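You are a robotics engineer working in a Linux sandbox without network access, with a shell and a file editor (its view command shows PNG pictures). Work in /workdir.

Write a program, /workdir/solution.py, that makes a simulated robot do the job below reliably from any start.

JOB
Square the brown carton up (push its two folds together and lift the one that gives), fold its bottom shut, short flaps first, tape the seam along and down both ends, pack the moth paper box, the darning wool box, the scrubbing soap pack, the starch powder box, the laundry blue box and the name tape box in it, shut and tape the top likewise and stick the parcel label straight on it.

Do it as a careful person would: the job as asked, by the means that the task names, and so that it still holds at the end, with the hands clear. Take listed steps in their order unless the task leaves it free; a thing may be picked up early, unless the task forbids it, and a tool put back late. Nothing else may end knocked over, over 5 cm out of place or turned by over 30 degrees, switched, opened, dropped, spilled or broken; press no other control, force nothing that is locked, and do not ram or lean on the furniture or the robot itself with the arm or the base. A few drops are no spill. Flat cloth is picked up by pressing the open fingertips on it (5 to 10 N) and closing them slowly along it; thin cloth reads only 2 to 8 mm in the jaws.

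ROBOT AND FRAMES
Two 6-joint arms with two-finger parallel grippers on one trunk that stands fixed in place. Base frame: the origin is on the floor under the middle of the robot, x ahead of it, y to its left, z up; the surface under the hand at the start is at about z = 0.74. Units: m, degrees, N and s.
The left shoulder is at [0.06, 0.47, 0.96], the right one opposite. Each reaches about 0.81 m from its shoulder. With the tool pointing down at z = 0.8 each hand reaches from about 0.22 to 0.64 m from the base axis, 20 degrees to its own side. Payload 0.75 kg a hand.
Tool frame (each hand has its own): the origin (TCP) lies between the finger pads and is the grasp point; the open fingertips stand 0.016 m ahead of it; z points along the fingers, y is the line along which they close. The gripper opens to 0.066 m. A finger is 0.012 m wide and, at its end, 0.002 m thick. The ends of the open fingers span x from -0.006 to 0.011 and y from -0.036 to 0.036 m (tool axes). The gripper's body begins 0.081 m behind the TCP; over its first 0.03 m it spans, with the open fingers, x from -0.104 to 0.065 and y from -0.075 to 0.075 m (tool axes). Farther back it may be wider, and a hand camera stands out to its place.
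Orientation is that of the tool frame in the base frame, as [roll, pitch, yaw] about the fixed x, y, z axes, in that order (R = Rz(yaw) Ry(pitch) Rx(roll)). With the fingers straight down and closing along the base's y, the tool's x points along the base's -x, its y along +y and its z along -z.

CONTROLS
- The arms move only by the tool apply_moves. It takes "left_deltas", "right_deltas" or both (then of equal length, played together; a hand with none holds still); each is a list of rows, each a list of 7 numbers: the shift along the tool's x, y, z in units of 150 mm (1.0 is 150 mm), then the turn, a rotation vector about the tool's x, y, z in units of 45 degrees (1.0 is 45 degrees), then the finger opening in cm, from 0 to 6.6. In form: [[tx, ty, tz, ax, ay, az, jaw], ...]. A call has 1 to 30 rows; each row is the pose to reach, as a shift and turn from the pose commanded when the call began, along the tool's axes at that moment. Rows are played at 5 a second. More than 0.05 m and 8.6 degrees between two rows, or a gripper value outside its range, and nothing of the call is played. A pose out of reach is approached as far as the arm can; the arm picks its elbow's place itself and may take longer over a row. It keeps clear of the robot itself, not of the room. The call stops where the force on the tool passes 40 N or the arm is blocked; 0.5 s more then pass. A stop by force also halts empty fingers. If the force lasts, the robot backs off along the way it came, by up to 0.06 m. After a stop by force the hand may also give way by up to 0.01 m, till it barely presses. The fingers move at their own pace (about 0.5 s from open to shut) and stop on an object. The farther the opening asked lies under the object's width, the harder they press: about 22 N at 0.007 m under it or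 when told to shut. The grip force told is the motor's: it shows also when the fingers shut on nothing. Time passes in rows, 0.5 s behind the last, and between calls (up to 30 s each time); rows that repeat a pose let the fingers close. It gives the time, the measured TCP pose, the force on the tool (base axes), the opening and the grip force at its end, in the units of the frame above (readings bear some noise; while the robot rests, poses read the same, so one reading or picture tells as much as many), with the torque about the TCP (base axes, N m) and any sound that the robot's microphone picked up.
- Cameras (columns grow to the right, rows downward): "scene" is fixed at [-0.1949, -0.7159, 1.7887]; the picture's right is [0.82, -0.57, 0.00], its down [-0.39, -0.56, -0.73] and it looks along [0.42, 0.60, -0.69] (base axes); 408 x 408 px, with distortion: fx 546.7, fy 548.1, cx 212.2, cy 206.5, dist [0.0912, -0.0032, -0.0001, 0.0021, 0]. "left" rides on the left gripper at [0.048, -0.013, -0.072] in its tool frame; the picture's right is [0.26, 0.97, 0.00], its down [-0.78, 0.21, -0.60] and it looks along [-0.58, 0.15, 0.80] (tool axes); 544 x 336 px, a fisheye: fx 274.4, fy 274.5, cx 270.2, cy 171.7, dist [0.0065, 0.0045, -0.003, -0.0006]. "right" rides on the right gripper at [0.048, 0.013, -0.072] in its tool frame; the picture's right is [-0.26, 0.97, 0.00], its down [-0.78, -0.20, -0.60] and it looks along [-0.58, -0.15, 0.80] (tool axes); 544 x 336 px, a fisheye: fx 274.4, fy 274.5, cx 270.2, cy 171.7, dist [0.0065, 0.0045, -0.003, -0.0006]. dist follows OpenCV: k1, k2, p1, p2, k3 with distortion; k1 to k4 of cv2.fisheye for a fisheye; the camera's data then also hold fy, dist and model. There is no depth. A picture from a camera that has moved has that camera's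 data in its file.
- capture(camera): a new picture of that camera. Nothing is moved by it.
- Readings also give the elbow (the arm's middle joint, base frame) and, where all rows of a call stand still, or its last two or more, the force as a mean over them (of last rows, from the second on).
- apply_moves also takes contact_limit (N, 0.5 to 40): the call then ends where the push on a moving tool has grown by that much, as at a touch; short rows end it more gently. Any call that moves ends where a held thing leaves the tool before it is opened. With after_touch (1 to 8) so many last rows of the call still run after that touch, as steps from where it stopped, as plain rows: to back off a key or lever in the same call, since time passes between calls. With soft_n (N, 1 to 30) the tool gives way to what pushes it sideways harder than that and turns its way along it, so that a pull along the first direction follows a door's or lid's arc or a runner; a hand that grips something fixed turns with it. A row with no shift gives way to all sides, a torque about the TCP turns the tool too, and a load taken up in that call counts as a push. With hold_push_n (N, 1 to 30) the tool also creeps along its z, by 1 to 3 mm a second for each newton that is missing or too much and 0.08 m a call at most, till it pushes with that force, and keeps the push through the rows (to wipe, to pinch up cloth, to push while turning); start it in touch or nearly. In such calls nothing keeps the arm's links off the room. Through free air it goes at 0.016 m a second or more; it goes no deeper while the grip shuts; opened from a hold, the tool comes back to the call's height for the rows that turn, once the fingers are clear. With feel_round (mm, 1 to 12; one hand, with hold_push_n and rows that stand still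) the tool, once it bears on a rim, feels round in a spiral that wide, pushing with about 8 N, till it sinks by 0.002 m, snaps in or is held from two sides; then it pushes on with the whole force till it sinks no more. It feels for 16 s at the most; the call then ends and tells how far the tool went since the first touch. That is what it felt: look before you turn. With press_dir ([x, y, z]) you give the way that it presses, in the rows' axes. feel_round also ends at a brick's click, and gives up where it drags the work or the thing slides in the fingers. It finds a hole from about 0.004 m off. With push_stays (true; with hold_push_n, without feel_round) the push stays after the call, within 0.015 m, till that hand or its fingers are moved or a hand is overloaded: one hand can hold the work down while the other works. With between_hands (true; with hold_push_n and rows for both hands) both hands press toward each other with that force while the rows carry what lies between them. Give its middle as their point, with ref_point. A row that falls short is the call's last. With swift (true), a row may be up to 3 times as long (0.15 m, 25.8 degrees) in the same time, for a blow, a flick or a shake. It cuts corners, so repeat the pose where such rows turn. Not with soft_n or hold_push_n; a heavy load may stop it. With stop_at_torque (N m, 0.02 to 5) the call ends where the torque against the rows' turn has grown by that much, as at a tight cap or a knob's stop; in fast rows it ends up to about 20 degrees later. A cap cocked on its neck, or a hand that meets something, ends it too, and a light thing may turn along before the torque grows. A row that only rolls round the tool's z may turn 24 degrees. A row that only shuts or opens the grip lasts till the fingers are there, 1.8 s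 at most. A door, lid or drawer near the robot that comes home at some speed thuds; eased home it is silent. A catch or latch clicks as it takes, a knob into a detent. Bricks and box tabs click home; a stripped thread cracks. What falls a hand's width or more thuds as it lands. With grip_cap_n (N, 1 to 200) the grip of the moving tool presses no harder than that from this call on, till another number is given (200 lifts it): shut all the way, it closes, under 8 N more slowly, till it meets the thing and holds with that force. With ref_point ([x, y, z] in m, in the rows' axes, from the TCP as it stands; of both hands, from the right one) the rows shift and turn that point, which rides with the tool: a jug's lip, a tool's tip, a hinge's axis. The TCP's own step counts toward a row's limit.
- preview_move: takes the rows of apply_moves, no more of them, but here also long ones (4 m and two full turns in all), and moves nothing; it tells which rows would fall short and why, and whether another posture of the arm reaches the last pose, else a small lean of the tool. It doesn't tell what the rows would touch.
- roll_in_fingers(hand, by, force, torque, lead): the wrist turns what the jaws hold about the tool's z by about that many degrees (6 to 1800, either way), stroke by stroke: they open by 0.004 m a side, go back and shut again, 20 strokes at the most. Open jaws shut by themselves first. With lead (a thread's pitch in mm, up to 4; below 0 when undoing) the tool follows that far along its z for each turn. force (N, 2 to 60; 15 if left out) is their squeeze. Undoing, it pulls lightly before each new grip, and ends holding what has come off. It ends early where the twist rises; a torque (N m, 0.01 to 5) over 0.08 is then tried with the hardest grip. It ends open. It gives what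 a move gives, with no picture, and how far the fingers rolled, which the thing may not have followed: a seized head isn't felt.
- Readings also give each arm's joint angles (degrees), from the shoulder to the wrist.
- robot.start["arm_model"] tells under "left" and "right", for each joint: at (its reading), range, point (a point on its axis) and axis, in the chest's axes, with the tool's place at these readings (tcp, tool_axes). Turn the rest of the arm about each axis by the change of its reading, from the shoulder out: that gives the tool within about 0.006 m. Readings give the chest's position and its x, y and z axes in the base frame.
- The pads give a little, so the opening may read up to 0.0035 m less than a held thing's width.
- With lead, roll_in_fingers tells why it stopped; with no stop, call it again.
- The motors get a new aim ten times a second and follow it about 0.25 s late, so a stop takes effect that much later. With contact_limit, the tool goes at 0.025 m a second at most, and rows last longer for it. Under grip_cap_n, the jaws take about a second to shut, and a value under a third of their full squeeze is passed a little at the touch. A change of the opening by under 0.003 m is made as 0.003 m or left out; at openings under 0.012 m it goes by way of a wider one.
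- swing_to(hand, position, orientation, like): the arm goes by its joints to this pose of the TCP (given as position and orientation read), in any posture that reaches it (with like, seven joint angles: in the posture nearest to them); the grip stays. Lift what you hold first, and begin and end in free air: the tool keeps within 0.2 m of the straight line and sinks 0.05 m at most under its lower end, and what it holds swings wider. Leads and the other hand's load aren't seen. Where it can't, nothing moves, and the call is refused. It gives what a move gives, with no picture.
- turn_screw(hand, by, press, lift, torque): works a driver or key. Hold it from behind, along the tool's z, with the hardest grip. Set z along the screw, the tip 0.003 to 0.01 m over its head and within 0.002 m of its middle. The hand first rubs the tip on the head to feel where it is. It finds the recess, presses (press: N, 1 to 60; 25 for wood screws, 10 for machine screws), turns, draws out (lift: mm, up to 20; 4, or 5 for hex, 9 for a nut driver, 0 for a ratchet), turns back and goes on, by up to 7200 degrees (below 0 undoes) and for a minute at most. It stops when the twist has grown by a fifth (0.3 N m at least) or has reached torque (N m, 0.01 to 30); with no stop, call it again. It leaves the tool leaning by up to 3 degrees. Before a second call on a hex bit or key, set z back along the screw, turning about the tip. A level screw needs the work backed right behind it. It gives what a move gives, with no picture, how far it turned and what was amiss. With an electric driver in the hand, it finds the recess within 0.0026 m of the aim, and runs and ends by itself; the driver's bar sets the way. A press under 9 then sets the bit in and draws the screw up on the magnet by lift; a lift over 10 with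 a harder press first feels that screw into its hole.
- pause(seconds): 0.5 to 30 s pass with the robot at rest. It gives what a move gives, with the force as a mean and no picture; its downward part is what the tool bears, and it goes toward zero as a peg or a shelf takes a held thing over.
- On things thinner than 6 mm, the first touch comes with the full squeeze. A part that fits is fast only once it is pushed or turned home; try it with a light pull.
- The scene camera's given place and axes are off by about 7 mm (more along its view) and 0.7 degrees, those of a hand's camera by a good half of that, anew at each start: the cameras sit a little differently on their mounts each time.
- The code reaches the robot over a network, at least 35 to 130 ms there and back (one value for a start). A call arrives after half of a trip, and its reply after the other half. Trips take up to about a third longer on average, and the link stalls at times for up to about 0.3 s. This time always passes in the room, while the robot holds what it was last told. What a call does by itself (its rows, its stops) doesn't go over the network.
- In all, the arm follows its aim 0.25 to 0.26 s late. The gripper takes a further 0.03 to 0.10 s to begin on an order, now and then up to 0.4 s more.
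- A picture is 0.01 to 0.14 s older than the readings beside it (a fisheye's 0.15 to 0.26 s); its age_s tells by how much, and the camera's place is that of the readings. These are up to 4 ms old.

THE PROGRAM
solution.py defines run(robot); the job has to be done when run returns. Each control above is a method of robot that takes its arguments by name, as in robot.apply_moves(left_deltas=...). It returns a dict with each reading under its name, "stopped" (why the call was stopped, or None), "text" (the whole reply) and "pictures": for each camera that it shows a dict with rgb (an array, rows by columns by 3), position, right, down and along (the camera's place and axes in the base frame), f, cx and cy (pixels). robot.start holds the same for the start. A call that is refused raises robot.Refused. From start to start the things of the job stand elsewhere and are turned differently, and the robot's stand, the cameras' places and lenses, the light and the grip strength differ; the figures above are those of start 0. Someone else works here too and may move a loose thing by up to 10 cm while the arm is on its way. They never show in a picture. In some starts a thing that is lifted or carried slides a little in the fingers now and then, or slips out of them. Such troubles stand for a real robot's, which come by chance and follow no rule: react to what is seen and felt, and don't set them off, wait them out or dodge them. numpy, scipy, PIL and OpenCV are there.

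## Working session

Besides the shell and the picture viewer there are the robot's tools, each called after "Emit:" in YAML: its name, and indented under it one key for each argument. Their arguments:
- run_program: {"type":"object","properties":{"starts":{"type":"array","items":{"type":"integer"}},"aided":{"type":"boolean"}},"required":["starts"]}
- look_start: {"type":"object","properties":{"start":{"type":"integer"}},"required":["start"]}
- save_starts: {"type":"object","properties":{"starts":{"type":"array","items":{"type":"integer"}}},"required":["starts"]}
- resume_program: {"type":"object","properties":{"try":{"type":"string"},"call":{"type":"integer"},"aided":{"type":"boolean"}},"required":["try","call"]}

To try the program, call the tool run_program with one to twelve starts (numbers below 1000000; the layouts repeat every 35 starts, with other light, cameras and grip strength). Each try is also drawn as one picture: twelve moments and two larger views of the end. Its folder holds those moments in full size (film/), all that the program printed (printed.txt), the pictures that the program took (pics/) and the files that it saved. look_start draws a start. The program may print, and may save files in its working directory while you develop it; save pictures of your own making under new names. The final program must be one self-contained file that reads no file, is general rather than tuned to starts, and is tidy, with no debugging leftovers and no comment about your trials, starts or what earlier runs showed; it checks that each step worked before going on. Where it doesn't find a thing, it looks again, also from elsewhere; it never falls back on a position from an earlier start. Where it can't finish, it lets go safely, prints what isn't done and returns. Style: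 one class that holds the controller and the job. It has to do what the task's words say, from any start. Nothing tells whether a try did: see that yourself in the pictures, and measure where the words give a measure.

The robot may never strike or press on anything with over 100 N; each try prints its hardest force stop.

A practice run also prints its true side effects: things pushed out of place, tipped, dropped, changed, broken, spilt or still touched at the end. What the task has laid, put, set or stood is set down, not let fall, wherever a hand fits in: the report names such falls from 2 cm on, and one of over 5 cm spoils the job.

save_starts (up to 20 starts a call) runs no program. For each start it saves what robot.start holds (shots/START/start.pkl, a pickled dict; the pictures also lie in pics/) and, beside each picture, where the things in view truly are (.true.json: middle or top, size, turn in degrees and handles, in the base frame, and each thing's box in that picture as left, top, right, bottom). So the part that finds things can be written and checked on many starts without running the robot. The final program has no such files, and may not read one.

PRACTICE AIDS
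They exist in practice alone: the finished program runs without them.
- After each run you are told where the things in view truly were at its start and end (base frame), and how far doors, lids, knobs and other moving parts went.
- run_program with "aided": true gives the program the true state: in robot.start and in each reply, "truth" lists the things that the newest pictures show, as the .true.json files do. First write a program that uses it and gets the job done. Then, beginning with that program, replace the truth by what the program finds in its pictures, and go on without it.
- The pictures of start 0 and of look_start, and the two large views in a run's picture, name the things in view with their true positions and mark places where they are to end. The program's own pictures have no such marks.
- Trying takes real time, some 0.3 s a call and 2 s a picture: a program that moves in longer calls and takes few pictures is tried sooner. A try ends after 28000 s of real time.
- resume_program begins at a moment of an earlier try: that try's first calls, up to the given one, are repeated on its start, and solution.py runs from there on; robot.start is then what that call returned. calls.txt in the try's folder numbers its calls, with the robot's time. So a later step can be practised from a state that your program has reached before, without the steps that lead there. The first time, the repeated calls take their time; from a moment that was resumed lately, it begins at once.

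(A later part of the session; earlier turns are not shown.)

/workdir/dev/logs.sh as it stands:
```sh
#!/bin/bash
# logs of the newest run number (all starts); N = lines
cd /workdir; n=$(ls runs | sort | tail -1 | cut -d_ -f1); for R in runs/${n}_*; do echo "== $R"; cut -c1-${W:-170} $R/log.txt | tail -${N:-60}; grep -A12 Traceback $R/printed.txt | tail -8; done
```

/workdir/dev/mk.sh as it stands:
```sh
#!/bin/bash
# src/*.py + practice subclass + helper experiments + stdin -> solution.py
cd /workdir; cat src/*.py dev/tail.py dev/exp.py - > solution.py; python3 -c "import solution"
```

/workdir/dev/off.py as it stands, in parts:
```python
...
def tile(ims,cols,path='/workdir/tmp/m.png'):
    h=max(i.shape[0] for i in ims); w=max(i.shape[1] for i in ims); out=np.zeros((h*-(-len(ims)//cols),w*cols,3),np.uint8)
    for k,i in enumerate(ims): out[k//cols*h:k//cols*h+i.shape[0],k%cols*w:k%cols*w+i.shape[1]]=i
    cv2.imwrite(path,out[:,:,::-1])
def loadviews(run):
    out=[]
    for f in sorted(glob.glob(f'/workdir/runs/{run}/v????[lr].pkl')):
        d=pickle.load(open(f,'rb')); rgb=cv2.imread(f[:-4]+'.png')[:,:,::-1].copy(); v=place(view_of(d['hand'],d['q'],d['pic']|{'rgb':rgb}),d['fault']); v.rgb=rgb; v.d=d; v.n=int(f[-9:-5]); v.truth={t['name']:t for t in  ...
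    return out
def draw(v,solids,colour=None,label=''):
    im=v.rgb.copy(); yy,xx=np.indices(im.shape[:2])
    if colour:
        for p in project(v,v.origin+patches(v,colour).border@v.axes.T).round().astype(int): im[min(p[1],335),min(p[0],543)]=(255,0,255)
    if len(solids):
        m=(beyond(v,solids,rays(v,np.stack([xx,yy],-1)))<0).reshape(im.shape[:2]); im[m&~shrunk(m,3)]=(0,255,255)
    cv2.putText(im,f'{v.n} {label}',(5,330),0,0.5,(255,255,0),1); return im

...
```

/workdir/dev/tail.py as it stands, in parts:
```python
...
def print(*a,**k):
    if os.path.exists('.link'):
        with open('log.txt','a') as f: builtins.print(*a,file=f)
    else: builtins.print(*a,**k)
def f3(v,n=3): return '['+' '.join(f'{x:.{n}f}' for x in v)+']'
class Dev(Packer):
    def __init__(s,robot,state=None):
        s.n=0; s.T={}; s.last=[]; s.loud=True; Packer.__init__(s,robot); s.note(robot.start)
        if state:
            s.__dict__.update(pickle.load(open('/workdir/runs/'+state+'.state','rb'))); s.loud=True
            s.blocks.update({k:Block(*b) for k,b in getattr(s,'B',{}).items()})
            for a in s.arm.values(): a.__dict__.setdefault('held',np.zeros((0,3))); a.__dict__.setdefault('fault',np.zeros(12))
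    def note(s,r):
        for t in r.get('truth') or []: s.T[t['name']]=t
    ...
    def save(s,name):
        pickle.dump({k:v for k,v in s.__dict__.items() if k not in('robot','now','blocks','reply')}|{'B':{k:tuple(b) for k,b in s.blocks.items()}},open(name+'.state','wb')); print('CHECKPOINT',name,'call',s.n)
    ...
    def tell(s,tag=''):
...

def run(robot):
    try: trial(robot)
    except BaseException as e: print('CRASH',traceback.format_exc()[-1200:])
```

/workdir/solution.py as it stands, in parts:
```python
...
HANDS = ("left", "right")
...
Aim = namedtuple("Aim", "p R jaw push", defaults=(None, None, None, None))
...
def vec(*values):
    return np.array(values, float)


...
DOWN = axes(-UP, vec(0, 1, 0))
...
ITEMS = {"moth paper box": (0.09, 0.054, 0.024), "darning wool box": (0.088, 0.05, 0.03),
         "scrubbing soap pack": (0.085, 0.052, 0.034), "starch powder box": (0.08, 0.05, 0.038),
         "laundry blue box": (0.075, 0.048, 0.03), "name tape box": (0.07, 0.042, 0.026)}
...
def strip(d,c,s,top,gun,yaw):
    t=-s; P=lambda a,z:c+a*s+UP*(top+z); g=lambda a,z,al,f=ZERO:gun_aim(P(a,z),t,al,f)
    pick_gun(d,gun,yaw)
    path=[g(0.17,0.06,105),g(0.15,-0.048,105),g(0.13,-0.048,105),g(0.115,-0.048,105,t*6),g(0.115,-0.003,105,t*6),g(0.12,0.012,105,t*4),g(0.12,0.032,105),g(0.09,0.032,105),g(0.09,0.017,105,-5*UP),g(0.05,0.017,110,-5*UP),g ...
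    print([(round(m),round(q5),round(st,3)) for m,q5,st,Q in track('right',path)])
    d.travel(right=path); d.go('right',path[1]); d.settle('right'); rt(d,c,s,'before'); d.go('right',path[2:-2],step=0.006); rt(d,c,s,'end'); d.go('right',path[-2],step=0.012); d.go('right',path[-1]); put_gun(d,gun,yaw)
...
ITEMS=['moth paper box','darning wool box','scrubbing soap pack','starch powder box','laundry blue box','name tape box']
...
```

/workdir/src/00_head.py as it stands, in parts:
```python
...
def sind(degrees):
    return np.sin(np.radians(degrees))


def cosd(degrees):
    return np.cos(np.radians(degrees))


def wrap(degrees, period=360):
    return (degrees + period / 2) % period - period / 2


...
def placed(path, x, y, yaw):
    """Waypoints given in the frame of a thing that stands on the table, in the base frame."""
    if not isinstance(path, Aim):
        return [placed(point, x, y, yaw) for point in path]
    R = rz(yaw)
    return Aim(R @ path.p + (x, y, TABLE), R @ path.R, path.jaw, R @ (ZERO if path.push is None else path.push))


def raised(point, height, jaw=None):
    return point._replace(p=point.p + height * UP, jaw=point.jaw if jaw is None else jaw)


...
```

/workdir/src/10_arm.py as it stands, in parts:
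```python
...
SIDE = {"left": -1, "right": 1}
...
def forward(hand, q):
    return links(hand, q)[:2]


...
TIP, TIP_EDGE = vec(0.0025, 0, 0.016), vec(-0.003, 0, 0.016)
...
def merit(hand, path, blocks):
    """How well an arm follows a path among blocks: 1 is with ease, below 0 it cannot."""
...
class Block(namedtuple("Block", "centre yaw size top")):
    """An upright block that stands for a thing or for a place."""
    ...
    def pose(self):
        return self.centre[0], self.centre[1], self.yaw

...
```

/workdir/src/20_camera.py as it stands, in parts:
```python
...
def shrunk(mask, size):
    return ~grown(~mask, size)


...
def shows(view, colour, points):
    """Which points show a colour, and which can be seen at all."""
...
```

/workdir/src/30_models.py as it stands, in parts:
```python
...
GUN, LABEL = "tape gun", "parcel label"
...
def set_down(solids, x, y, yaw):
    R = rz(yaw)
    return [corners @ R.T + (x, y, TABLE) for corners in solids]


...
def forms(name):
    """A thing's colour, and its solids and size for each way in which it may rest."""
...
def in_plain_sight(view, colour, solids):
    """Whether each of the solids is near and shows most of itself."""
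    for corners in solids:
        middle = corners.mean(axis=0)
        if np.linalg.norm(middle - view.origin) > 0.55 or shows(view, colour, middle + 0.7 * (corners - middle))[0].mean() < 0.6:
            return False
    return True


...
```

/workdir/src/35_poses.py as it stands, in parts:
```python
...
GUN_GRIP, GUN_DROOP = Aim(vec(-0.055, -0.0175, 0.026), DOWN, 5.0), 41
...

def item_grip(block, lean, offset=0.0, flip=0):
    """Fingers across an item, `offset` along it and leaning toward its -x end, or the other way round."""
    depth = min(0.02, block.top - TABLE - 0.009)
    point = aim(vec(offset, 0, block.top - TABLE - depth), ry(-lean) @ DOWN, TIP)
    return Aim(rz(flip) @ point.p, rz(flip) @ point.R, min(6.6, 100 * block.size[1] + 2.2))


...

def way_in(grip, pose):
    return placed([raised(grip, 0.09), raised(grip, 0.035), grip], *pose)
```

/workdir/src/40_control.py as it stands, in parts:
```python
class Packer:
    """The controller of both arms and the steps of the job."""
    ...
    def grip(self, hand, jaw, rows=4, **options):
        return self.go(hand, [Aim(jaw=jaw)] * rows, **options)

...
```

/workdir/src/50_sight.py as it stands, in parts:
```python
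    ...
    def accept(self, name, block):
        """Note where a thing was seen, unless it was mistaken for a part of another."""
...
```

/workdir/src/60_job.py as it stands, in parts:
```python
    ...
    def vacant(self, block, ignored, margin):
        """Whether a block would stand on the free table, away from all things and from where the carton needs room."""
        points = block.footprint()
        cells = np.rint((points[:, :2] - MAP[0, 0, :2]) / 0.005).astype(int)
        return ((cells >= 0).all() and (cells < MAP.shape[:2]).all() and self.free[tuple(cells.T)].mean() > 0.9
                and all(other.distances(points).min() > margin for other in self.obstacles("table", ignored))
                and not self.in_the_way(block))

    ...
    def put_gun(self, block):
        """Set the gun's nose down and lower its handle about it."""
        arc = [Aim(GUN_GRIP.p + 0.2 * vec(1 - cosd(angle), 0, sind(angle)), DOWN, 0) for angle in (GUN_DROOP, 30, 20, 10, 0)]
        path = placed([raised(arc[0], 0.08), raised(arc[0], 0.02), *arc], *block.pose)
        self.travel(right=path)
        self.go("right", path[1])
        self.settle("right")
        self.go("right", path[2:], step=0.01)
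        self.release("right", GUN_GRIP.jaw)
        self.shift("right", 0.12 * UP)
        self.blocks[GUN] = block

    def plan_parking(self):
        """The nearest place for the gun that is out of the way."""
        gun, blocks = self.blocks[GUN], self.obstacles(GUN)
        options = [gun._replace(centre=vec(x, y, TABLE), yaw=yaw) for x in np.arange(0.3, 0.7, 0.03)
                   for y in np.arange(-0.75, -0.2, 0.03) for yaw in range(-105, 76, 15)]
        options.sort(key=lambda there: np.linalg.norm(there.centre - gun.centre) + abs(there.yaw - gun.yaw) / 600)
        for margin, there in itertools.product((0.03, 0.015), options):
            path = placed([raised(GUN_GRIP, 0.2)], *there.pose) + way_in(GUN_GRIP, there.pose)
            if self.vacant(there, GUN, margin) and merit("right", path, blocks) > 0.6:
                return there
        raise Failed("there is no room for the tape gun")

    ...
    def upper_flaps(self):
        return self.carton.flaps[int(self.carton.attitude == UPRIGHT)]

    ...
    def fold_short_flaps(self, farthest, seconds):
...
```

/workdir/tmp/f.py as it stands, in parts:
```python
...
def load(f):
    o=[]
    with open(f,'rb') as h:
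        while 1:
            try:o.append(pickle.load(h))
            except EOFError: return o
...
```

View /workdir/start0/pics/000_scene.png

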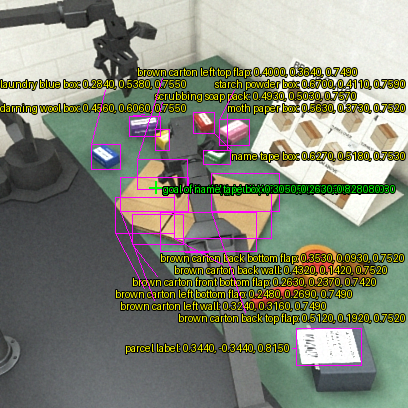

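```bash
cd /workdir && python3 - <<'E'
p='dev/tail.py'; t=open(p).read()
t=t.replace('''
def run(robot):
    try: trial(robot)''','''    def accept(s,name,block):
        ok=Packer.accept(s,name,block); t=s.T.get('red '+name if name==GUN else name)
        if block is None: print('  see',s.n,name[:8],'NONE')
        elif t: print('  see',s.n,name[:8],'ok' if ok else 'REJ',f3(block.centre[:2]),'%.0f'%block.yaw,'err',f3((block.centre[:2]-t['centre'][:2])*1000,0),'%.0f'%wrap(block.yaw-t['yaw'],90),'' if name not in ITEMS or block.size[1]>.04 else 'ON SIDE')
        else: print('  see',s.n,name[:8],'ok' if ok else 'REJ',f3(block.centre[:2]),'%.0f'%block.yaw)
        return ok
    def see_carton(s,*a,**k):
        V=Packer.see_carton(s,*a,**k); c=s.carton
        print('  carton',s.n,f3(c.pose[:2]),'%.0f'%c.pose[2],'wall %.0f'%c.wall,f3(s.upper_flaps(),0),'views',len(V)); s.tell()
        return V
    def steps(s,text):
        for st in text.split(','):
            st=st.strip(); print(f"--- {st} call {s.n} t={s.now['time']:.0f}"); eval("s."+st.replace(";",",")+("" if "(" in st else "()")); s.save(f"c{s.n}")

def run(robot):
    try: trial(robot)''')
open(p,'w').write(t)
E
dev/mk.sh <<'E'
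def trial(robot):
    d=Dev(robot)
    d.steps("survey,make_room,square,invert,centre_carton,fold_short_flaps(148;4),centre_carton,fold_long_flaps,tape_half,see_carton,spin,tape_half")
E
```

```text
(no output)
```

Emit:
run_program:
  starts: [5]
  aided: true

```text
start 5: the program ran to its end; ended at 239 s after 107 calls; force stops 0; side effects: none; picture: runs/062_start5/film.png
truly, at the start (base frame, m): brown carton middle [0.403, 0.074, 0.742], turned -79.0 degrees; moth paper box middle [0.477, 0.498, 0.752], turned 127.0 degrees; brown carton inside top [0.359, 0.066, 0.828], turned -79.0 degrees; darning wool box middle [0.687, 0.393, 0.755], turned 31.0 degrees; scrubbing soap pack middle [0.443, 0.347, 0.757], turned 75.0 degrees; starch powder box middle [0.604, 0.106, 0.759], turned -163.0 degrees; laundry blue box middle [0.366, 0.48, 0.755], turned -98.0 degrees; name tape box middle [0.585, 0.244, 0.753], turned 147.0 degrees; parcel label middle [0.446, -0.499, 0.815], turned -71.0 degrees; brown carton front bottom flap middle [0.311, 0.057, 0.742], turned to 0.0 degrees (shut 90.0, open 0.0); brown carton left bottom flap middle [0.308, 0.092, 0.749], turned to 0.0 degrees (shut 90.0, open 0.0); brown carton back bottom flap middle [0.342, -0.11, 0.752], turned to 0.0 degrees (shut 90.0, open 0.0); brown carton left wall middle [0.396, 0.109, 0.749], turned to 2.0 degrees (shut 90.0, open 0.0); brown carton back wall middle [0.434, -0.093, 0.752], turned to 178.0 degrees (shut 90.0, open 0.0); brown carton left top flap middle [0.485, 0.125, 0.749], turned to 0.0 degrees (shut 90.0, open 0.0); brown carton front top flap middle [0.495, 0.092, 0.742], turned to 0.0 degrees (shut 90.0, open 0.0)
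truly, at the end (base frame, m): brown carton middle [0.403, 0.074, 0.742], turned -79.0 degrees; moth paper box middle [0.477, 0.498, 0.752], turned 127.0 degrees; brown carton inside top [0.359, 0.066, 0.828], turned -79.0 degrees; darning wool box middle [0.326, 0.335, 0.755], turned 93.0 degrees; scrubbing soap pack middle [0.443, 0.347, 0.757], turned 75.0 degrees; starch powder box middle [0.597, 0.421, 0.759], turned -156.0 degrees; laundry blue box middle [0.366, 0.48, 0.755], turned -98.0 degrees; name tape box middle [0.585, 0.244, 0.753], turned 147.0 degrees; parcel label middle [0.446, -0.499, 0.815], turned -71.0 degrees; red tape gun middle [0.634, -0.593, 0.769], turned 15.0 degrees; label feeder middle [0.47, -0.49, 0.777], turned -71.0 degrees
truly, parts that move: brown carton front bottom flap turns from 90 (shut) to 0 (open) degrees: 0 at the start, 0 to 0 on the way, 0 at the end; brown carton left bottom flap turns from 90 (shut) to 0 (open) degrees: 0 at the start, 0 to 0 on the way, 0 at the end; brown carton back bottom flap turns from 90 (shut) to 0 (open) degrees: 0 at the start, 0 to 0 on the way, 0 at the end; brown carton left wall turns from 90 (shut) to 0 (open) degrees: 2 at the start, 2 to 2 on the way, 2 at the end; brown carton back wall turns from 90 (shut) to 0 (open) degrees: 178 at the start, 178 to 178 on the way, 178 at the end; brown carton left top flap turns from 90 (shut) to 0 (open) degrees: 0 at the start, 0 to 0 on the way, 0 at the end; brown carton front top flap turns from 90 (shut) to 0 (open) degrees: 0 at the start, 0 to 0 on the way, 0 at the end; brown carton back top flap turns from 90 (shut) to 0 (open) degrees: 0 at the start, 0 to 0 on the way, 0 at the end
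```

```bash
cd /workdir && N=80 dev/logs.sh
```

```text
== runs/062_start5
--- survey call 0 t=0
  !! 2 right REACH
  see 49 tape gun ok [0.595 -0.321] -2 err [2 -3] -0 
  see 49 parcel l ok [0.442 -0.502] 19 err [-4 -3] 0 
  see 49 moth pap ok [0.480 0.492] -53 err [3 -6] -0 
  see 49 darning  ok [0.690 0.388] 31 err [3 -5] -0 
  see 49 scrubbin ok [0.446 0.342] 76 err [3 -5] 1 
  see 49 starch p ok [0.607 0.100] 15 err [3 -6] -2 
  see 49 laundry  ok [0.370 0.476] 82 err [4 -4] -0 
  see 49 name tap ok [0.587 0.239] -33 err [2 -5] -0 
CHECKPOINT c49 call 49
--- make_room call 49 t=123
  see 52 darning  ok [0.691 0.387] 31 err [4 -6] -0 
  see 69 starch p NONE
  see 71 starch p ok [0.610 0.099] 16 err [6 -7] -1 
  see 89 tape gun NONE
  see 91 tape gun ok [0.593 -0.323] -3 err [-0 -5] -1 
  !! 100 right REACH
  !! 101 right REACH
  !! 102 right REACH
  !! 103 right REACH
  !! 104 right REACH
CRASH  File "solution.py", line 1531, in trial
    d.steps("survey,make_room,square,invert,centre_carton,fold_short_flaps(148;4),centre_carton,fold_long_flaps,tape_half,see_carton,spin,tape_half")
    ~~~~~~~^^^^^^^^^^^^^^^^^^^^^^^^^^^^^^^^^^^^^^^^^^^^^^^^^^^^^^^^^^^^^^^^^^^^^^^^^^^^^^^^^^^^^^^^^^^^^^^^^^^^^^^^^^^^^^^^^^^^^^^^^^^^^^^^^^^^^^^^^^
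  File "solution.py", line 1523, in steps
    st=st.strip(); print(f"--- {st} call {s.n} t={s.now['time']:.0f}"); eval("s."+st.replace(";",",")+("" if "(" in st else "()")); s.save(f"c{s.n}")
                                                                                                                                    ~~~~~~^^^^^^^^^^^
  File "solution.py", line 1479, in save
    pickle.dump({k:v for k,v in s.__dict__.items() if k not in('robot','now','blocks','reply')}|{'B':{k:tuple(b) for k,b in s.blocks.items()}},open(name+'.state','wb')); 
    ~~~~~~~~~~~^^^^^^^^^^^^^^^^^^^^^^^^^^^^^^^^^^^^^^^^^^^^^^^^^^^^^^^^^^^^^^^^^^^^^^^^^^^^^^^^^^^^^^^^^^^^^^^^^^^^^^^^^^^^^^^^^^^^^^^^^^^^^^^^^^^^^^^^^^^^^^^^^^^^^^^^^
_pickle.PicklingError: Can't pickle <class '<run_path>.Block'>: import of module '<run_path>' failed
```

```bash
cd /workdir && python3 - <<'E'
p='dev/tail.py'; t=open(p).read()
t=t.replace("""pickle.dump({k:v for k,v in s.__dict__.items() if k not in('robot','now','blocks','reply')}|{'B':{k:tuple(b) for k,b in s.blocks.items()}},open(name+'.state','wb'))""","""pickle.dump(conv({k:v for k,v in s.__dict__.items() if k not in('robot','now','reply')},True),open(name+'.state','wb'))""")
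t=t.replace("""s.__dict__.update(pickle.load(open('/workdir/runs/'+state+'.state','rb'))); s.loud=True
            s.blocks.update({k:Block(*b) for k,b in getattr(s,'B',{}).items()})
            for a in s.arm.values(): a.__dict__.setdefault('held',np.zeros((0,3))); a.__dict__.setdefault('fault',np.zeros(12))""","""st=conv(pickle.load(open('/workdir/runs/'+state+'.state','rb')),False); s.loud=True
            for h in HANDS: vars(s.arm[h]).update(vars(st['arm'][h]))
            vars(s.carton).update(vars(st.pop('carton'))); st.pop('arm'); s.__dict__.update(st)
            if 'B' in st: s.blocks={k:Block(*b) for k,b in st['B'].items()}""")
t=t.replace("class Dev(Packer):","""def conv(x,out):
    if out and isinstance(x,(Block,Aim)): return ('@'+type(x).__name__,*x)
    if not out and type(x) is tuple and x and isinstance(x[0],str) and x[0][0]=='@': return globals()[x[0][1:]](*x[1:])
    if type(x) is dict: return {k:conv(v,out) for k,v in x.items()}
    if type(x) is list: return [conv(v,out) for v in x]
    if type(x) is SimpleNamespace: return SimpleNamespace(**conv(vars(x),out))
    return x
class Dev(Packer):""")
t=t.replace("traceback.format_exc()[-1200:]","'\\n'.join(l for l in traceback.format_exc().split('\\n') if '~~' not in l and '^^' not in l)[-900:]")
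open(p,'w').write(t)
E
cat > tmp/a.py <<'E'
exec(open('/workdir/dev/off.py').read())
V={v.n:v for v in loadviews('062_start5')}
print(list(V))
ims=[]
for n,name in ((52,'darning wool box'),(69,'starch powder box'),(71,'starch powder box'),(89,GUN)):
    v=V[n]; col,op=forms(name); t=v.truth.get(name) or v.truth.get('red tape gun')
    x=(*t['centre'][:2],t['yaw']); x=(x[0]+.003,x[1]-.005,x[2])
    sc,xx=fit([v],col,lambda x:set_down(op[0][0],*x),[vec(*x)],vec(.03,.03,30)); print(n,sc,xx,in_plain_sight(v,col,set_down(op[0][0],*xx)))
    ims.append(draw(v,set_down(op[0][0],*xx),col,name))
tile(ims,2)
E
python3 tmp/a.py
```

```text
[2, 4, 8, 10, 12, 15, 17, 20, 23, 26, 29, 31, 33, 36, 38, 41, 43, 45, 47, 49, 52, 69, 71, 89, 91]
52 0.9923121800662451 [ 0.69054548  0.38673407 30.57145409] True
69 0.9668109668109669 [ 6.14627425e-01  1.03609362e-01 -1.64895132e+02] False
71 0.9816591205586678 [ 6.09802886e-01  9.93207754e-02 -1.64311794e+02] True
89 0.9795990566037736 [ 0.59268569 -0.3223744  -2.48526588] False
```

View /workdir/tmp/m.png

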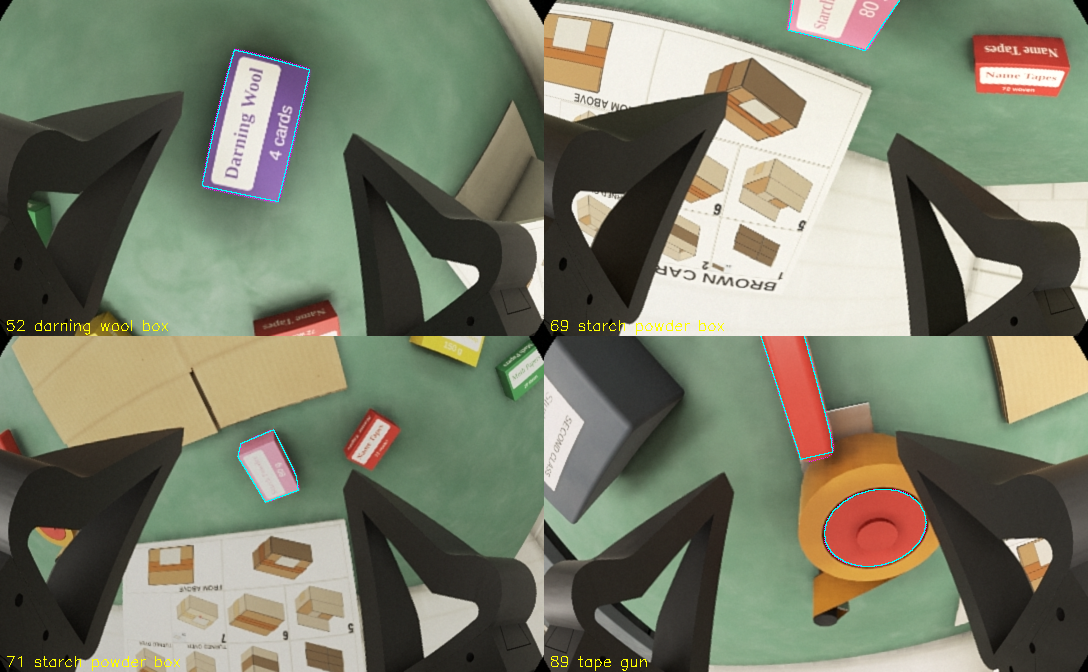

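```bash
cd /workdir && python3 - <<'E'
import re
def sub(p,a,b):
    t=open(p).read(); assert t.count(a)==1,(p,a,t.count(a)); open(p,'w').write(t.replace(a,b))
sub('src/35_poses.py','''def way_in(grip, pose):
    return placed([raised(grip, 0.09), raised(grip, 0.035), grip], *pose)''','''def way_in(grip, pose):
    """The way to a grip, from where the hand's camera sees the thing."""
    back = 0.02 * grip.R[:, 0] - 0.09 * grip.R[:, 2]
    return placed([grip._replace(p=grip.p + (*back[:2], 0.09)), raised(grip, 0.035), grip], *pose)''')
sub('src/35_poses.py','''def item_grip(''','''def gun_way_down(pose):
    """The gun's nose is set down first, and its handle is lowered about it."""
    arc = [Aim(GUN_GRIP.p + 0.2 * vec(1 - cosd(angle), 0, sind(angle)), DOWN, 0) for angle in (GUN_DROOP, 30, 20, 10, 0)]
    return placed([raised(arc[0], 0.07), raised(arc[0], 0.02), *arc], *pose)


def item_grip(''')
sub('src/60_job.py','''        """Set the gun's nose down and lower its handle about it."""
        arc = [Aim(GUN_GRIP.p + 0.2 * vec(1 - cosd(angle), 0, sind(angle)), DOWN, 0) for angle in (GUN_DROOP, 30, 20, 10, 0)]
        path = placed([raised(arc[0], 0.08), raised(arc[0], 0.02), *arc], *block.pose)
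''','''        path = gun_way_down(block.pose)
''')
sub('src/60_job.py','''            path = placed([raised(GUN_GRIP, 0.2)], *there.pose) + way_in(GUN_GRIP, there.pose)
            if self.vacant(there, GUN, margin) and merit("right", path, blocks) > 0.6:''','''            if self.vacant(there, GUN, margin) and merit("right", gun_way_down(there.pose), blocks) > 0.5:''')
sub('src/30_models.py','''        if np.linalg.norm(middle - view.origin) > 0.55 or shows(view, colour, middle + 0.7 * (corners - middle))[0].mean() < 0.6:''','''        inner = middle + np.multiply.outer((0.3, 0.7), corners - middle)
        if np.linalg.norm(middle - view.origin) > 0.55 or shows(view, colour, inner)[0].mean() < 0.6:''')
E
cat > dev/sub.py <<'E'
def sub(p,a,b):
    p='/workdir/src/'+[f for f in __import__('os').listdir('/workdir/src') if f.startswith(p)][0] if len(p)==2 else p
    t=open(p).read(); assert t.count(a)==1,(p,a,t.count(a)); open(p,'w').write(t.replace(a,b))
E
dev/mk.sh <<'E'
def trial(robot):
    d=Dev(robot)
    d.steps("survey,make_room,square,invert,centre_carton,fold_short_flaps(148;4),centre_carton,fold_long_flaps,tape_half,see_carton,spin,tape_half")
E
```

```text
(no output)
```

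Emit:
run_program:
  starts: [5]
  aided: true

```text
start 5: the program ran to its end; ended at 653 s after 266 calls; force stops 0; side effects: none; picture: runs/063_start5/film.png
truly, at the start (base frame, m): brown carton middle [0.403, 0.074, 0.742], turned -79.0 degrees; moth paper box middle [0.477, 0.498, 0.752], turned 127.0 degrees; brown carton inside top [0.359, 0.066, 0.828], turned -79.0 degrees; darning wool box middle [0.687, 0.393, 0.755], turned 31.0 degrees; scrubbing soap pack middle [0.443, 0.347, 0.757], turned 75.0 degrees; starch powder box middle [0.604, 0.106, 0.759], turned -163.0 degrees; laundry blue box middle [0.366, 0.48, 0.755], turned -98.0 degrees; name tape box middle [0.585, 0.244, 0.753], turned 147.0 degrees; parcel label middle [0.446, -0.499, 0.815], turned -71.0 degrees; brown carton front bottom flap middle [0.311, 0.057, 0.742], turned to 0.0 degrees (shut 90.0, open 0.0); brown carton left bottom flap middle [0.308, 0.092, 0.749], turned to 0.0 degrees (shut 90.0, open 0.0); brown carton back bottom flap middle [0.342, -0.11, 0.752], turned to 0.0 degrees (shut 90.0, open 0.0); brown carton left wall middle [0.396, 0.109, 0.749], turned to 2.0 degrees (shut 90.0, open 0.0); brown carton back wall middle [0.434, -0.093, 0.752], turned to 178.0 degrees (shut 90.0, open 0.0); brown carton left top flap middle [0.485, 0.125, 0.749], turned to 0.0 degrees (shut 90.0, open 0.0); brown carton front top flap middle [0.495, 0.092, 0.742], turned to 0.0 degrees (shut 90.0, open 0.0)
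truly, at the end (base frame, m): moth paper box middle [0.477, 0.498, 0.752], turned 127.0 degrees; brown carton inside top [0.369, 0.033, 0.921], turned 100.0 degrees; darning wool box middle [0.328, 0.339, 0.755], turned -88.0 degrees; scrubbing soap pack middle [0.443, 0.347, 0.757], turned 75.0 degrees; starch powder box middle [0.589, 0.421, 0.759], turned -155.0 degrees; laundry blue box middle [0.366, 0.48, 0.755], turned -98.0 degrees; name tape box middle [0.585, 0.244, 0.753], turned 147.0 degrees; parcel label middle [0.446, -0.499, 0.815], turned -71.0 degrees; brown carton right bottom flap middle [0.355, 0.111, 0.923], turned to 90.1 degrees (shut 90.0, open 0.0); brown carton front bottom flap middle [0.412, 0.041, 0.927], turned to 90.3 degrees (shut 90.0, open 0.0); brown carton back bottom flap middle [0.326, 0.026, 0.927], turned to 90.3 degrees (shut 90.0, open 0.0); red tape gun middle [0.562, -0.625, 0.769], turned 16.0 degrees; brown carton right wall middle [0.347, 0.154, 0.876], turned to 89.8 degrees (shut 90.0, open 0.0); brown carton left bottom flap middle [0.382, -0.044, 0.923], turned to 90.1 degrees (shut 90.0, open 0.0); brown carton back wall middle [0.283, 0.019, 0.876], turned to 90.2 degrees (shut 90.0, open 0.0); label feeder middle [0.47, -0.49, 0.777], turned -71.0 degrees
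truly, parts that move: brown carton front bottom flap turns from 90 (shut) to 0 (open) degrees: 0 at the start, 0 to 90.3 on the way, 90.3 at the end; brown carton left bottom flap turns from 90 (shut) to 0 (open) degrees: 0 at the start, 0 to 148.3 on the way, 90.1 at the end; brown carton back bottom flap turns from 90 (shut) to 0 (open) degrees: 0 at the start, 0 to 90.3 on the way, 90.3 at the end; brown carton left wall turns from 90 (shut) to 0 (open) degrees: 2 at the start, 2 to 135 on the way, 89.8 at the end; brown carton back wall turns from 90 (shut) to 0 (open) degrees: 178 at the start, 45 to 178 on the way, 90.2 at the end; brown carton left top flap turns from 90 (shut) to 0 (open) degrees: 0 at the start, 0 to 0 on the way, -0 at the end; brown carton front top flap turns from 90 (shut) to 0 (open) degrees: 0 at the start, 0 to 1.1 on the way, 1.1 at the end; brown carton back top flap turns from 90 (shut) to 0 (open) degrees: 0 at the start, -0.2 to 0.3 on the way, -0.2 at the end
```

```bash
cd /workdir && N=90 dev/logs.sh | tail -n +12
```

```text
CHECKPOINT c49 call 49
--- make_room call 49 t=123
  see 52 darning  ok [0.695 0.391] 31 err [8 -2] -0 
  see 66 starch p ok [0.616 0.104] 15 err [12 -2] -2 
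  see 83 tape gun ok [0.592 -0.322] -2 err [-1 -4] -0 
CHECKPOINT c99 call 99
--- square call 99 t=232
  carton 103 [0.421 -0.012] -79 wall 2 [0 0 0 0] views 2
   T  babo=0 bato=0 bawa=178 frbo=0 frto=0 in[0.359 0.066 0.828] y-79 lebo=0 leto=0 lewa=2
  carton 135 [0.423 0.029] -79 wall 92 [0 0 0 0] views 2
   T  C[0.420 0.030 0.742] yaw-79.0 tilt0 babo=0 bato=0 bawa=88 in[0.377 0.021 0.828] y-79 lebo=-0 lewa=92 ribo=-0 riwa=92
CHECKPOINT c135 call 135
--- invert call 135 t=308
CHECKPOINT c147 call 147
--- centre_carton call 147 t=347
  carton 157 [0.392 0.012] -87 wall 89 [0 3 2 -1] views 2
   T  C[0.301 0.014 0.876] yaw-88.0 tilt90 babo=0 bawa=89 frbo=1 in[0.388 0.017 0.921] y-88 lebo=-0 lewa=91 ribo=-0 riwa=91
CHECKPOINT c157 call 157
--- fold_short_flaps(148;4) call 157 t=379
CHECKPOINT c165 call 165
--- centre_carton call 165 t=403
  carton 169 [0.388 0.013] -88 wall 90 [2 85 -1 85] views 2
   T  C[0.302 0.013 0.876] yaw-88.0 tilt90 babo=0 bawa=89 frbo=1 in[0.388 0.015 0.921] y-88 lebo=87 lewa=91 ribo=88 riwa=91
CHECKPOINT c169 call 169
--- fold_long_flaps call 169 t=409
CHECKPOINT c177 call 177
--- tape_half call 177 t=440
  carton 182 [0.383 0.024] -81 wall 89 [55 85 53 85] views 2
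   T  C[0.296 0.012 0.876] yaw-81.0 tilt90 babo=53 frbo=53 in[0.382 0.025 0.921] y-81 lebo=88 lewa=90 ribo=88 rito=-0 riwa=90
  see 185 tape gun ok [0.544 -0.630] 15 err [-6 -4] -0 
  >> 203 heard: rip
  >> 204 heard: rip, rip, rip
  >> 205 heard: snap
CHECKPOINT c214 call 214
--- see_carton call 214 t=529
  carton 218 [0.378 0.027] -81 wall 89 [90 85 90 85] views 2
   T  C[0.293 0.017 0.876] yaw-81.0 tilt90 babo=90 bawa=90 frbo=90 in[0.379 0.031 0.921] y-81 lebo=90 lewa=90 ribo=91 riwa=90
CHECKPOINT c218 call 218
--- spin call 218 t=535
CHECKPOINT c232 call 232
--- tape_half call 232 t=572
  carton 236 [0.372 0.026] -81 wall 89 [90 85 90 85] views 2
   T  C[0.457 0.042 0.876] yaw99.0 tilt90 babo=90 bawa=90 frbo=90 in[0.372 0.029 0.921] y99 lebo=90 lewa=90 ribo=90 riwa=90
  see 239 tape gun ok [0.552 -0.629] 15 err [-6 -4] 0 
  >> 255 heard: rip, rip, rip
  >> 256 heard: rip, rip, rip
  >> 257 heard: snap
CHECKPOINT c266 call 266
```

View /workdir/runs/063_start5/film.png

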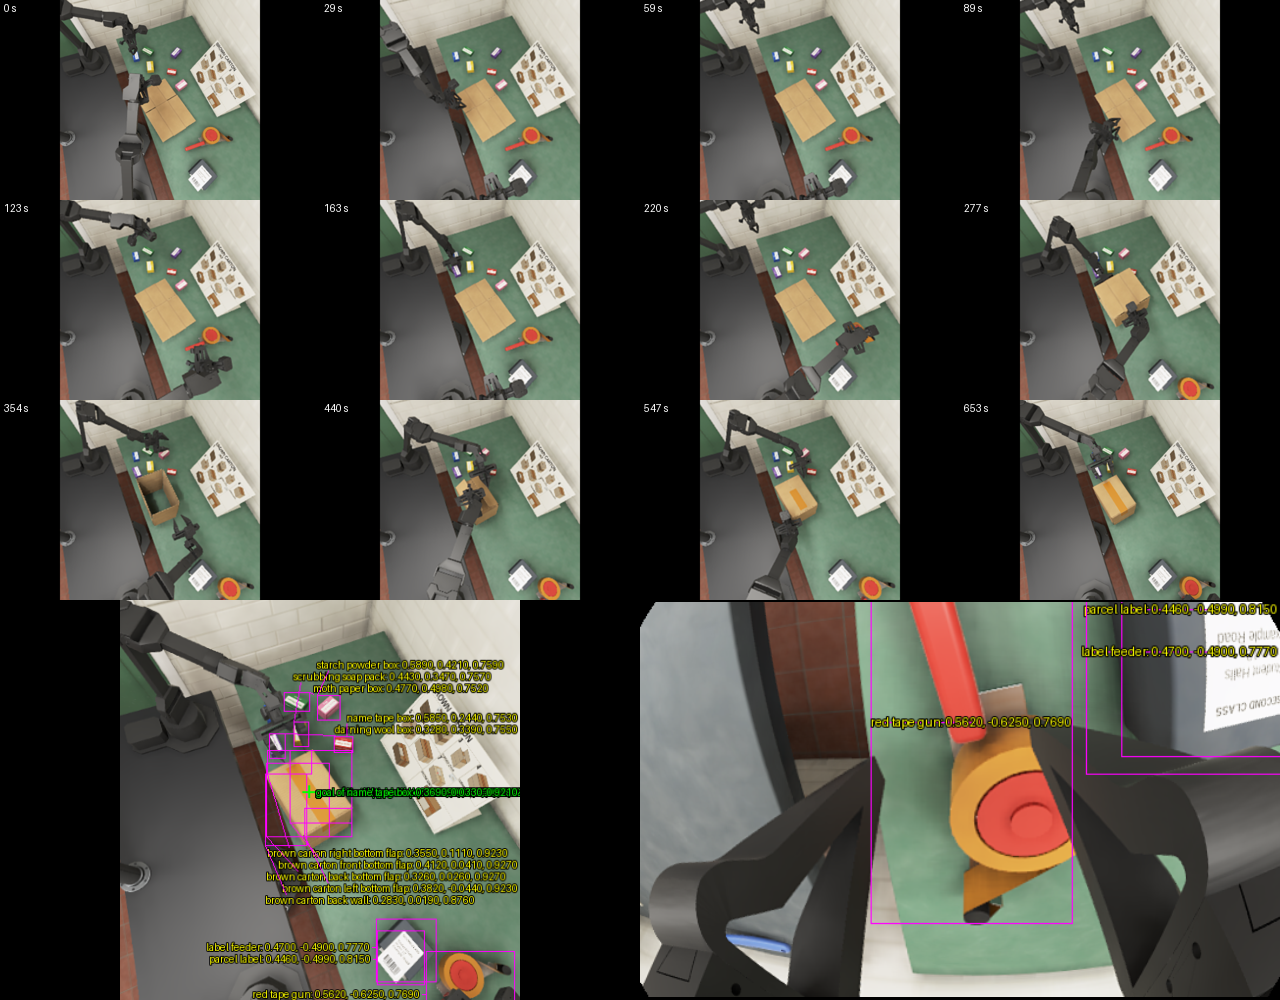

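```bash
cd /workdir
cat > tmp/a.py <<'E'
exec(open('/workdir/dev/off.py').read())
V={v.n:v for v in loadviews('063_start5')}
print(list(V))
ims=[]
for n in (216,218,234,236):
    v=V[n]; im=v.rgb.copy(); m=v.masks['tape']; im[m&~shrunk(m,3)]=(255,0,255); ims.append(im)
tile(ims,2)
E
python3 tmp/a.py
```

```text
[2, 4, 8, 10, 12, 15, 17, 20, 23, 26, 29, 31, 33, 36, 38, 41, 43, 45, 47, 49, 52, 66, 83, 101, 103, 133, 135, 150, 153, 155, 157, 167, 169, 180, 182, 185, 216, 218, 234, 236, 239]
```

View /workdir/tmp/m.png

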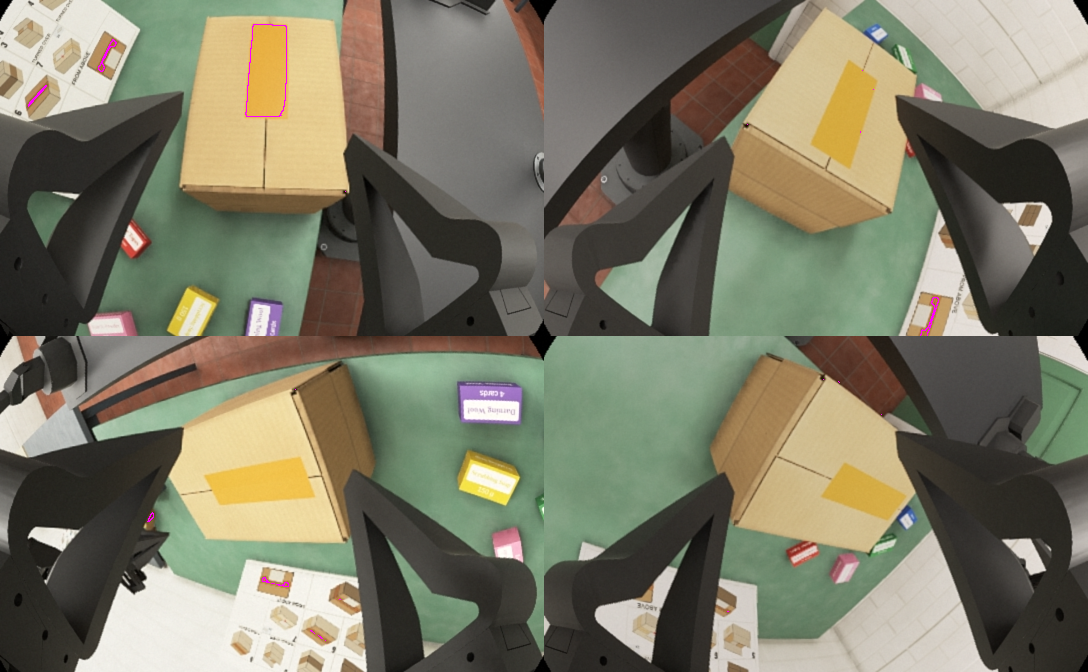

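```bash
cd /workdir && cat > tmp/a.py <<'E'
exec(open('/workdir/dev/off.py').read())
f=open('runs/063_start5/data.pkl','rb'); D=[]
while True:
    try: D.append(pickle.load(f))
    except EOFError: break
for d in D:
    if 192<=d['n']<=207 or 245<=d['n']<=258:
        h=d['h']; p,R=forward(h,d['q']); pm,Rm=forward(h,d['qm']); off=GUN_ROLLER if h=='right' else TIP
        print(d['n'],h[0],d['rows'],d['st'],f3(p+R@off),'err',f3((pm+Rm@off-p-R@off)*1000,0),'push',f3(d['push'],0),'F',f3(d['F'],0),f3(d['q'],0))
E
python3 tmp/a.py; sed -n 196,206p runs/063_start5/calls.txt; grep -n "def strip" -A32 dev/exp_old.py | head -60
```

```text
192 r 8 None [0.651 -0.655 0.634] err [-2 -1 -2] push [0 0 0] F [2 -0 -0] [-24 40 88 0 52 -38]
193 r 9 None [0.651 -0.655 0.684] err [-0 -2 -2] push [0 0 0] F [1 1 -6] [-24 35 87 0 58 -38]
194 r 14 None [0.651 -0.655 0.844] err [-2 -3 -3] push [0 0 0] F [-0 -0 -6] [-24 24 72 0 84 -38]
195 l 20 None [0.372 0.093 1.013] err [-1 -1 2] push [0 0 0] F [-2 3 -1] [38 4 104 43 45 113]
196 l 2 None [0.372 0.093 1.013] err [-0 -1 -1] push [0 0 0] F [-2 2 -1] [38 4 104 43 45 113]
197 l 2 None [0.372 0.093 1.013] err [1 1 -1] push [0 0 0] F [4 -2 -0] [38 4 104 43 45 113]
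198 l 19 None [0.372 0.093 0.928] err [2 1 6] push [0 0 -22] F [0 -1 27] [38 11 113 57 35 94]
199 r 25 None [0.410 -0.144 0.988] err [4 2 -2] push [0 0 0] F [3 2 -2] [40 -13 97 -19 49 -136]
200 r 4 None [0.406 -0.124 0.880] err [-2 1 0] push [0 0 0] F [-0 -1 -2] [44 -10 114 -33 32 -117]
201 r 2 None [0.406 -0.124 0.880] err [-1 0 -2] push [0 0 0] F [1 1 -3] [44 -10 114 -33 32 -117]
202 r 2 None [0.406 -0.124 0.880] err [-0 -0 -2] push [0 0 0] F [1 1 -6] [44 -10 114 -33 32 -117]
204 r 45 None [0.380 0.044 0.945] err [2 1 3] push [0 0 -5] F [-2 -3 0] [58 3 91 -36 42 -101]
205 r 13 None [0.380 0.044 1.098] err [-5 1 0] push [0 0 0] F [-3 -4 -9] [58 10 52 -25 70 -121]
206 r 7 None [0.414 -0.174 1.098] err [1 -1 2] push [0 0 0] F [3 2 -1] [30 -13 76 -3 65 -150]
207 l 8 None [0.372 0.093 1.028] err [0 3 -1] push [0 0 0] F [-1 0 -2] [38 3 102 41 47 116]
245 r 2 None [0.659 -0.653 0.634] err [2 -0 1] push [0 0 0] F [3 -2 -2] [-23 41 86 0 53 -38]
246 r 8 None [0.659 -0.653 0.634] err [2 -0 2] push [0 0 0] F [2 -1 -0] [-23 41 86 0 53 -38]
247 r 9 None [0.659 -0.653 0.684] err [-2 2 -2] push [0 0 0] F [0 -0 -6] [-23 36 85 0 59 -38]
248 r 14 None [0.659 -0.653 0.844] err [-3 2 -2] push [0 0 0] F [0 -1 -6] [-23 26 70 0 85 -38]
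249 l 20 None [0.362 0.096 1.013] err [2 -2 4] push [0 0 0] F [-3 1 -1] [38 2 106 43 45 113]
250 l 2 None [0.362 0.096 1.013] err [-2 1 -1] push [0 0 0] F [2 -2 0] [38 2 106 43 45 113]
251 l 2 None [0.362 0.096 1.013] err [-1 0 -2] push [0 0 0] F [-0 -1 1] [38 2 106 43 45 113]
252 l 19 None [0.362 0.096 0.928] err [-1 0 5] push [0 0 -22] F [-1 0 28] [38 9 115 58 34 94]
253 r 25 None [0.398 -0.142 0.988] err [1 -0 -3] push [0 0 0] F [3 3 -2] [42 -15 98 -21 50 -133]
254 r 4 None [0.395 -0.122 0.880] err [-2 -1 -0] push [0 0 0] F [0 1 -2] [46 -11 115 -36 33 -113]
256 r 45 None [0.369 0.046 0.945] err [2 3 2] push [0 0 -5] F [-1 -4 -2] [60 3 92 -38 43 -99]
257 r 13 None [0.369 0.046 1.098] err [-3 3 0] push [0 0 0] F [-3 -5 -9] [60 9 53 -26 71 -119]
258 r 7 None [0.402 -0.171 1.098] err [-1 4 0] push [0 0 0] F [2 2 -3] [32 -14 78 -6 65 -148]
196 480.9 s apply_moves
197 481.9 s apply_moves
198 486.3 s apply_moves
199 492.1 s apply_moves
200 493.5 s apply_moves
201 494.6 s apply_moves
202 495.6 s apply_moves
203 502.2 s apply_moves
204 505.8 s apply_moves
205 509.0 s apply_moves
206 511.0 s apply_moves
176:def strip(d,c,s,top,gun,yaw):
177-    t=-s; P=lambda a,z:c+a*s+UP*(top+z); g=lambda a,z,al,f=ZERO:gun_aim(P(a,z),t,al,f)
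178-    pick_gun(d,gun,yaw)
179-    path=[g(0.17,0.06,105),g(0.15,-0.048,105),g(0.13,-0.048,105),g(0.115,-0.048,105,t*6),g(0.115,-0.003,105,t*6),g(0.12,0.012,105,t*4),g(0.12,0.032,105),g(0.09,0.032,105),g(0.09,0.017,105,-5*UP),g(0.05,0.017,110,-5*UP),g(-0.02,0.017,115,-5*UP),g(-0.02,0.17,115),g(0.2,0.17,110)]
180-    print([(round(m),round(q5),round(st,3)) for m,q5,st,Q in track('right',path)])
181-    d.travel(right=path); d.go('right',path[1]); d.settle('right'); rt(d,c,s,'before'); d.go('right',path[2:-2],step=0.006); rt(d,c,s,'end'); d.go('right',path[-2],step=0.012); d.go('right',path[-1]); put_gun(d,gun,yaw)
182-def pin(d,c,s,top):
183-    d.travel(left=fork_aim(c,s,-0.07,top+0.05,0,4.5)); d.go('left',fork_aim(c,s,-0.07,top,0,4.5),step=0.008); d.go('left',fork_aim(c,s,-0.07,top,22,4.5))
184-def unpin(d,s): d.shift('left',0.1*UP,push=ZERO); d.shift('left',-0.1*s)
185-def roll(d,c,s,c2,s2,a0,a1,hold,height,t0,t1,F=13,jaw=4.5):
186-    """hold = (far, up) from the wall centre at the start; height(u) of the wall centre"""
187-    yaw=wrap(heading(s2)-heading(s))
188-    def at(u,lift,gap,f):
189-        b=(a1-a0)*u; ss=rz(yaw*u)@s; far=np.cross(UP,ss); cc=c+(c2-c)*u; cc[2]=TABLE+height(90*u)+lift
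190-        H=cc+hold[0]*(far*cosd(b)-UP*sind(b))+hold[1]*(UP*cosd(b)+far*sind(b))
191-        return [sq(h,ss,a0+b,t0+(t1-t0)*u,H,gap,f,jaw) for h in HANDS]
192-    turn_=[at(u,0.015,0,F) for u in np.linspace(0,1,10)]; path=pair([at(0,0.08,0.04,0),at(0,0,0.02,0)]+turn_+[at(1,0,0,0),at(1,0,0.03,0)])
193-    for h,p in zip(HANDS,path): print(h,[(round(m),round(q5),round(float(st),3)) for m,q5,st,Q in track(h,p)])
194-    d.travel(*path); d.move(*at(0,0,0.02,0)); d.settle(*HANDS)
195-    d.move(*at(0,0,0,0),step=0.008); d.move(*at(0,0,0,F)); d.show('hold')
196-    d.move(*pair(turn_),step=0.015); d.snap('turned'); print(wallz(d))
197-    d.move(*at(1,0,0,F),step=0.005); d.show('down'); d.move(*at(1,0,0,0)); d.move(*at(1,0,0.03,0),step=0.01); d.move(*at(1,0.1,0.06,0)); d.snap('free'); print(wallz(d))
198-def flare_aim(c,w,z0,back,ang,f=0,lean=45,depth=0.02,r=0.085,half=0.0835,gap=0):
199-    """the finger's side bears on the inside of the top edge of the flap whose inside faces w"""
200-    z=-back*sind(lean)-UP*cosd(lean); R=axes(z,np.cross(UP,back)); u=UP*cosd(ang)-w*sind(ang); P=c-w*half; P[2]=z0
201-    k=np.clip((ang-25)/40,0,1); edge=P+r*u+z*depth/cosd(lean)+w*(0.004+0.42*depth/cosd(lean)+gap)
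202-    face=P+0.065*u+0.003*(w*cosd(ang)+UP*sind(ang))
203-    return aim(edge+k*(face-edge),R,TIP,0,f*(-w*cosd(ang)*0.6-UP*max(sind(ang),0.3)))
204-def flare(d,c,s,z0,top=80,hold=2):
205-    n=np.cross(UP,s); both=lambda a,f=0,**k:[flare_aim(c,-n,z0,-s,a,f,**k),flare_aim(c,n,z0,s,a,f,**k)]
206-    path=[both(a,6*(a>0)) for a in range(0,top+1,10)]; P=pair([both(0,r=0.15,gap=0.012),both(0,gap=0.012)]+path)
207-    for h,p in zip(HANDS,P): print(h,[(round(m),round(q5),round(float(st),3)) for m,q5,st,Q in track(h,p)])
208-    d.travel(*P); d.move(*both(0,gap=0.012)); d.settle(*HANDS); d.snap('in')
```

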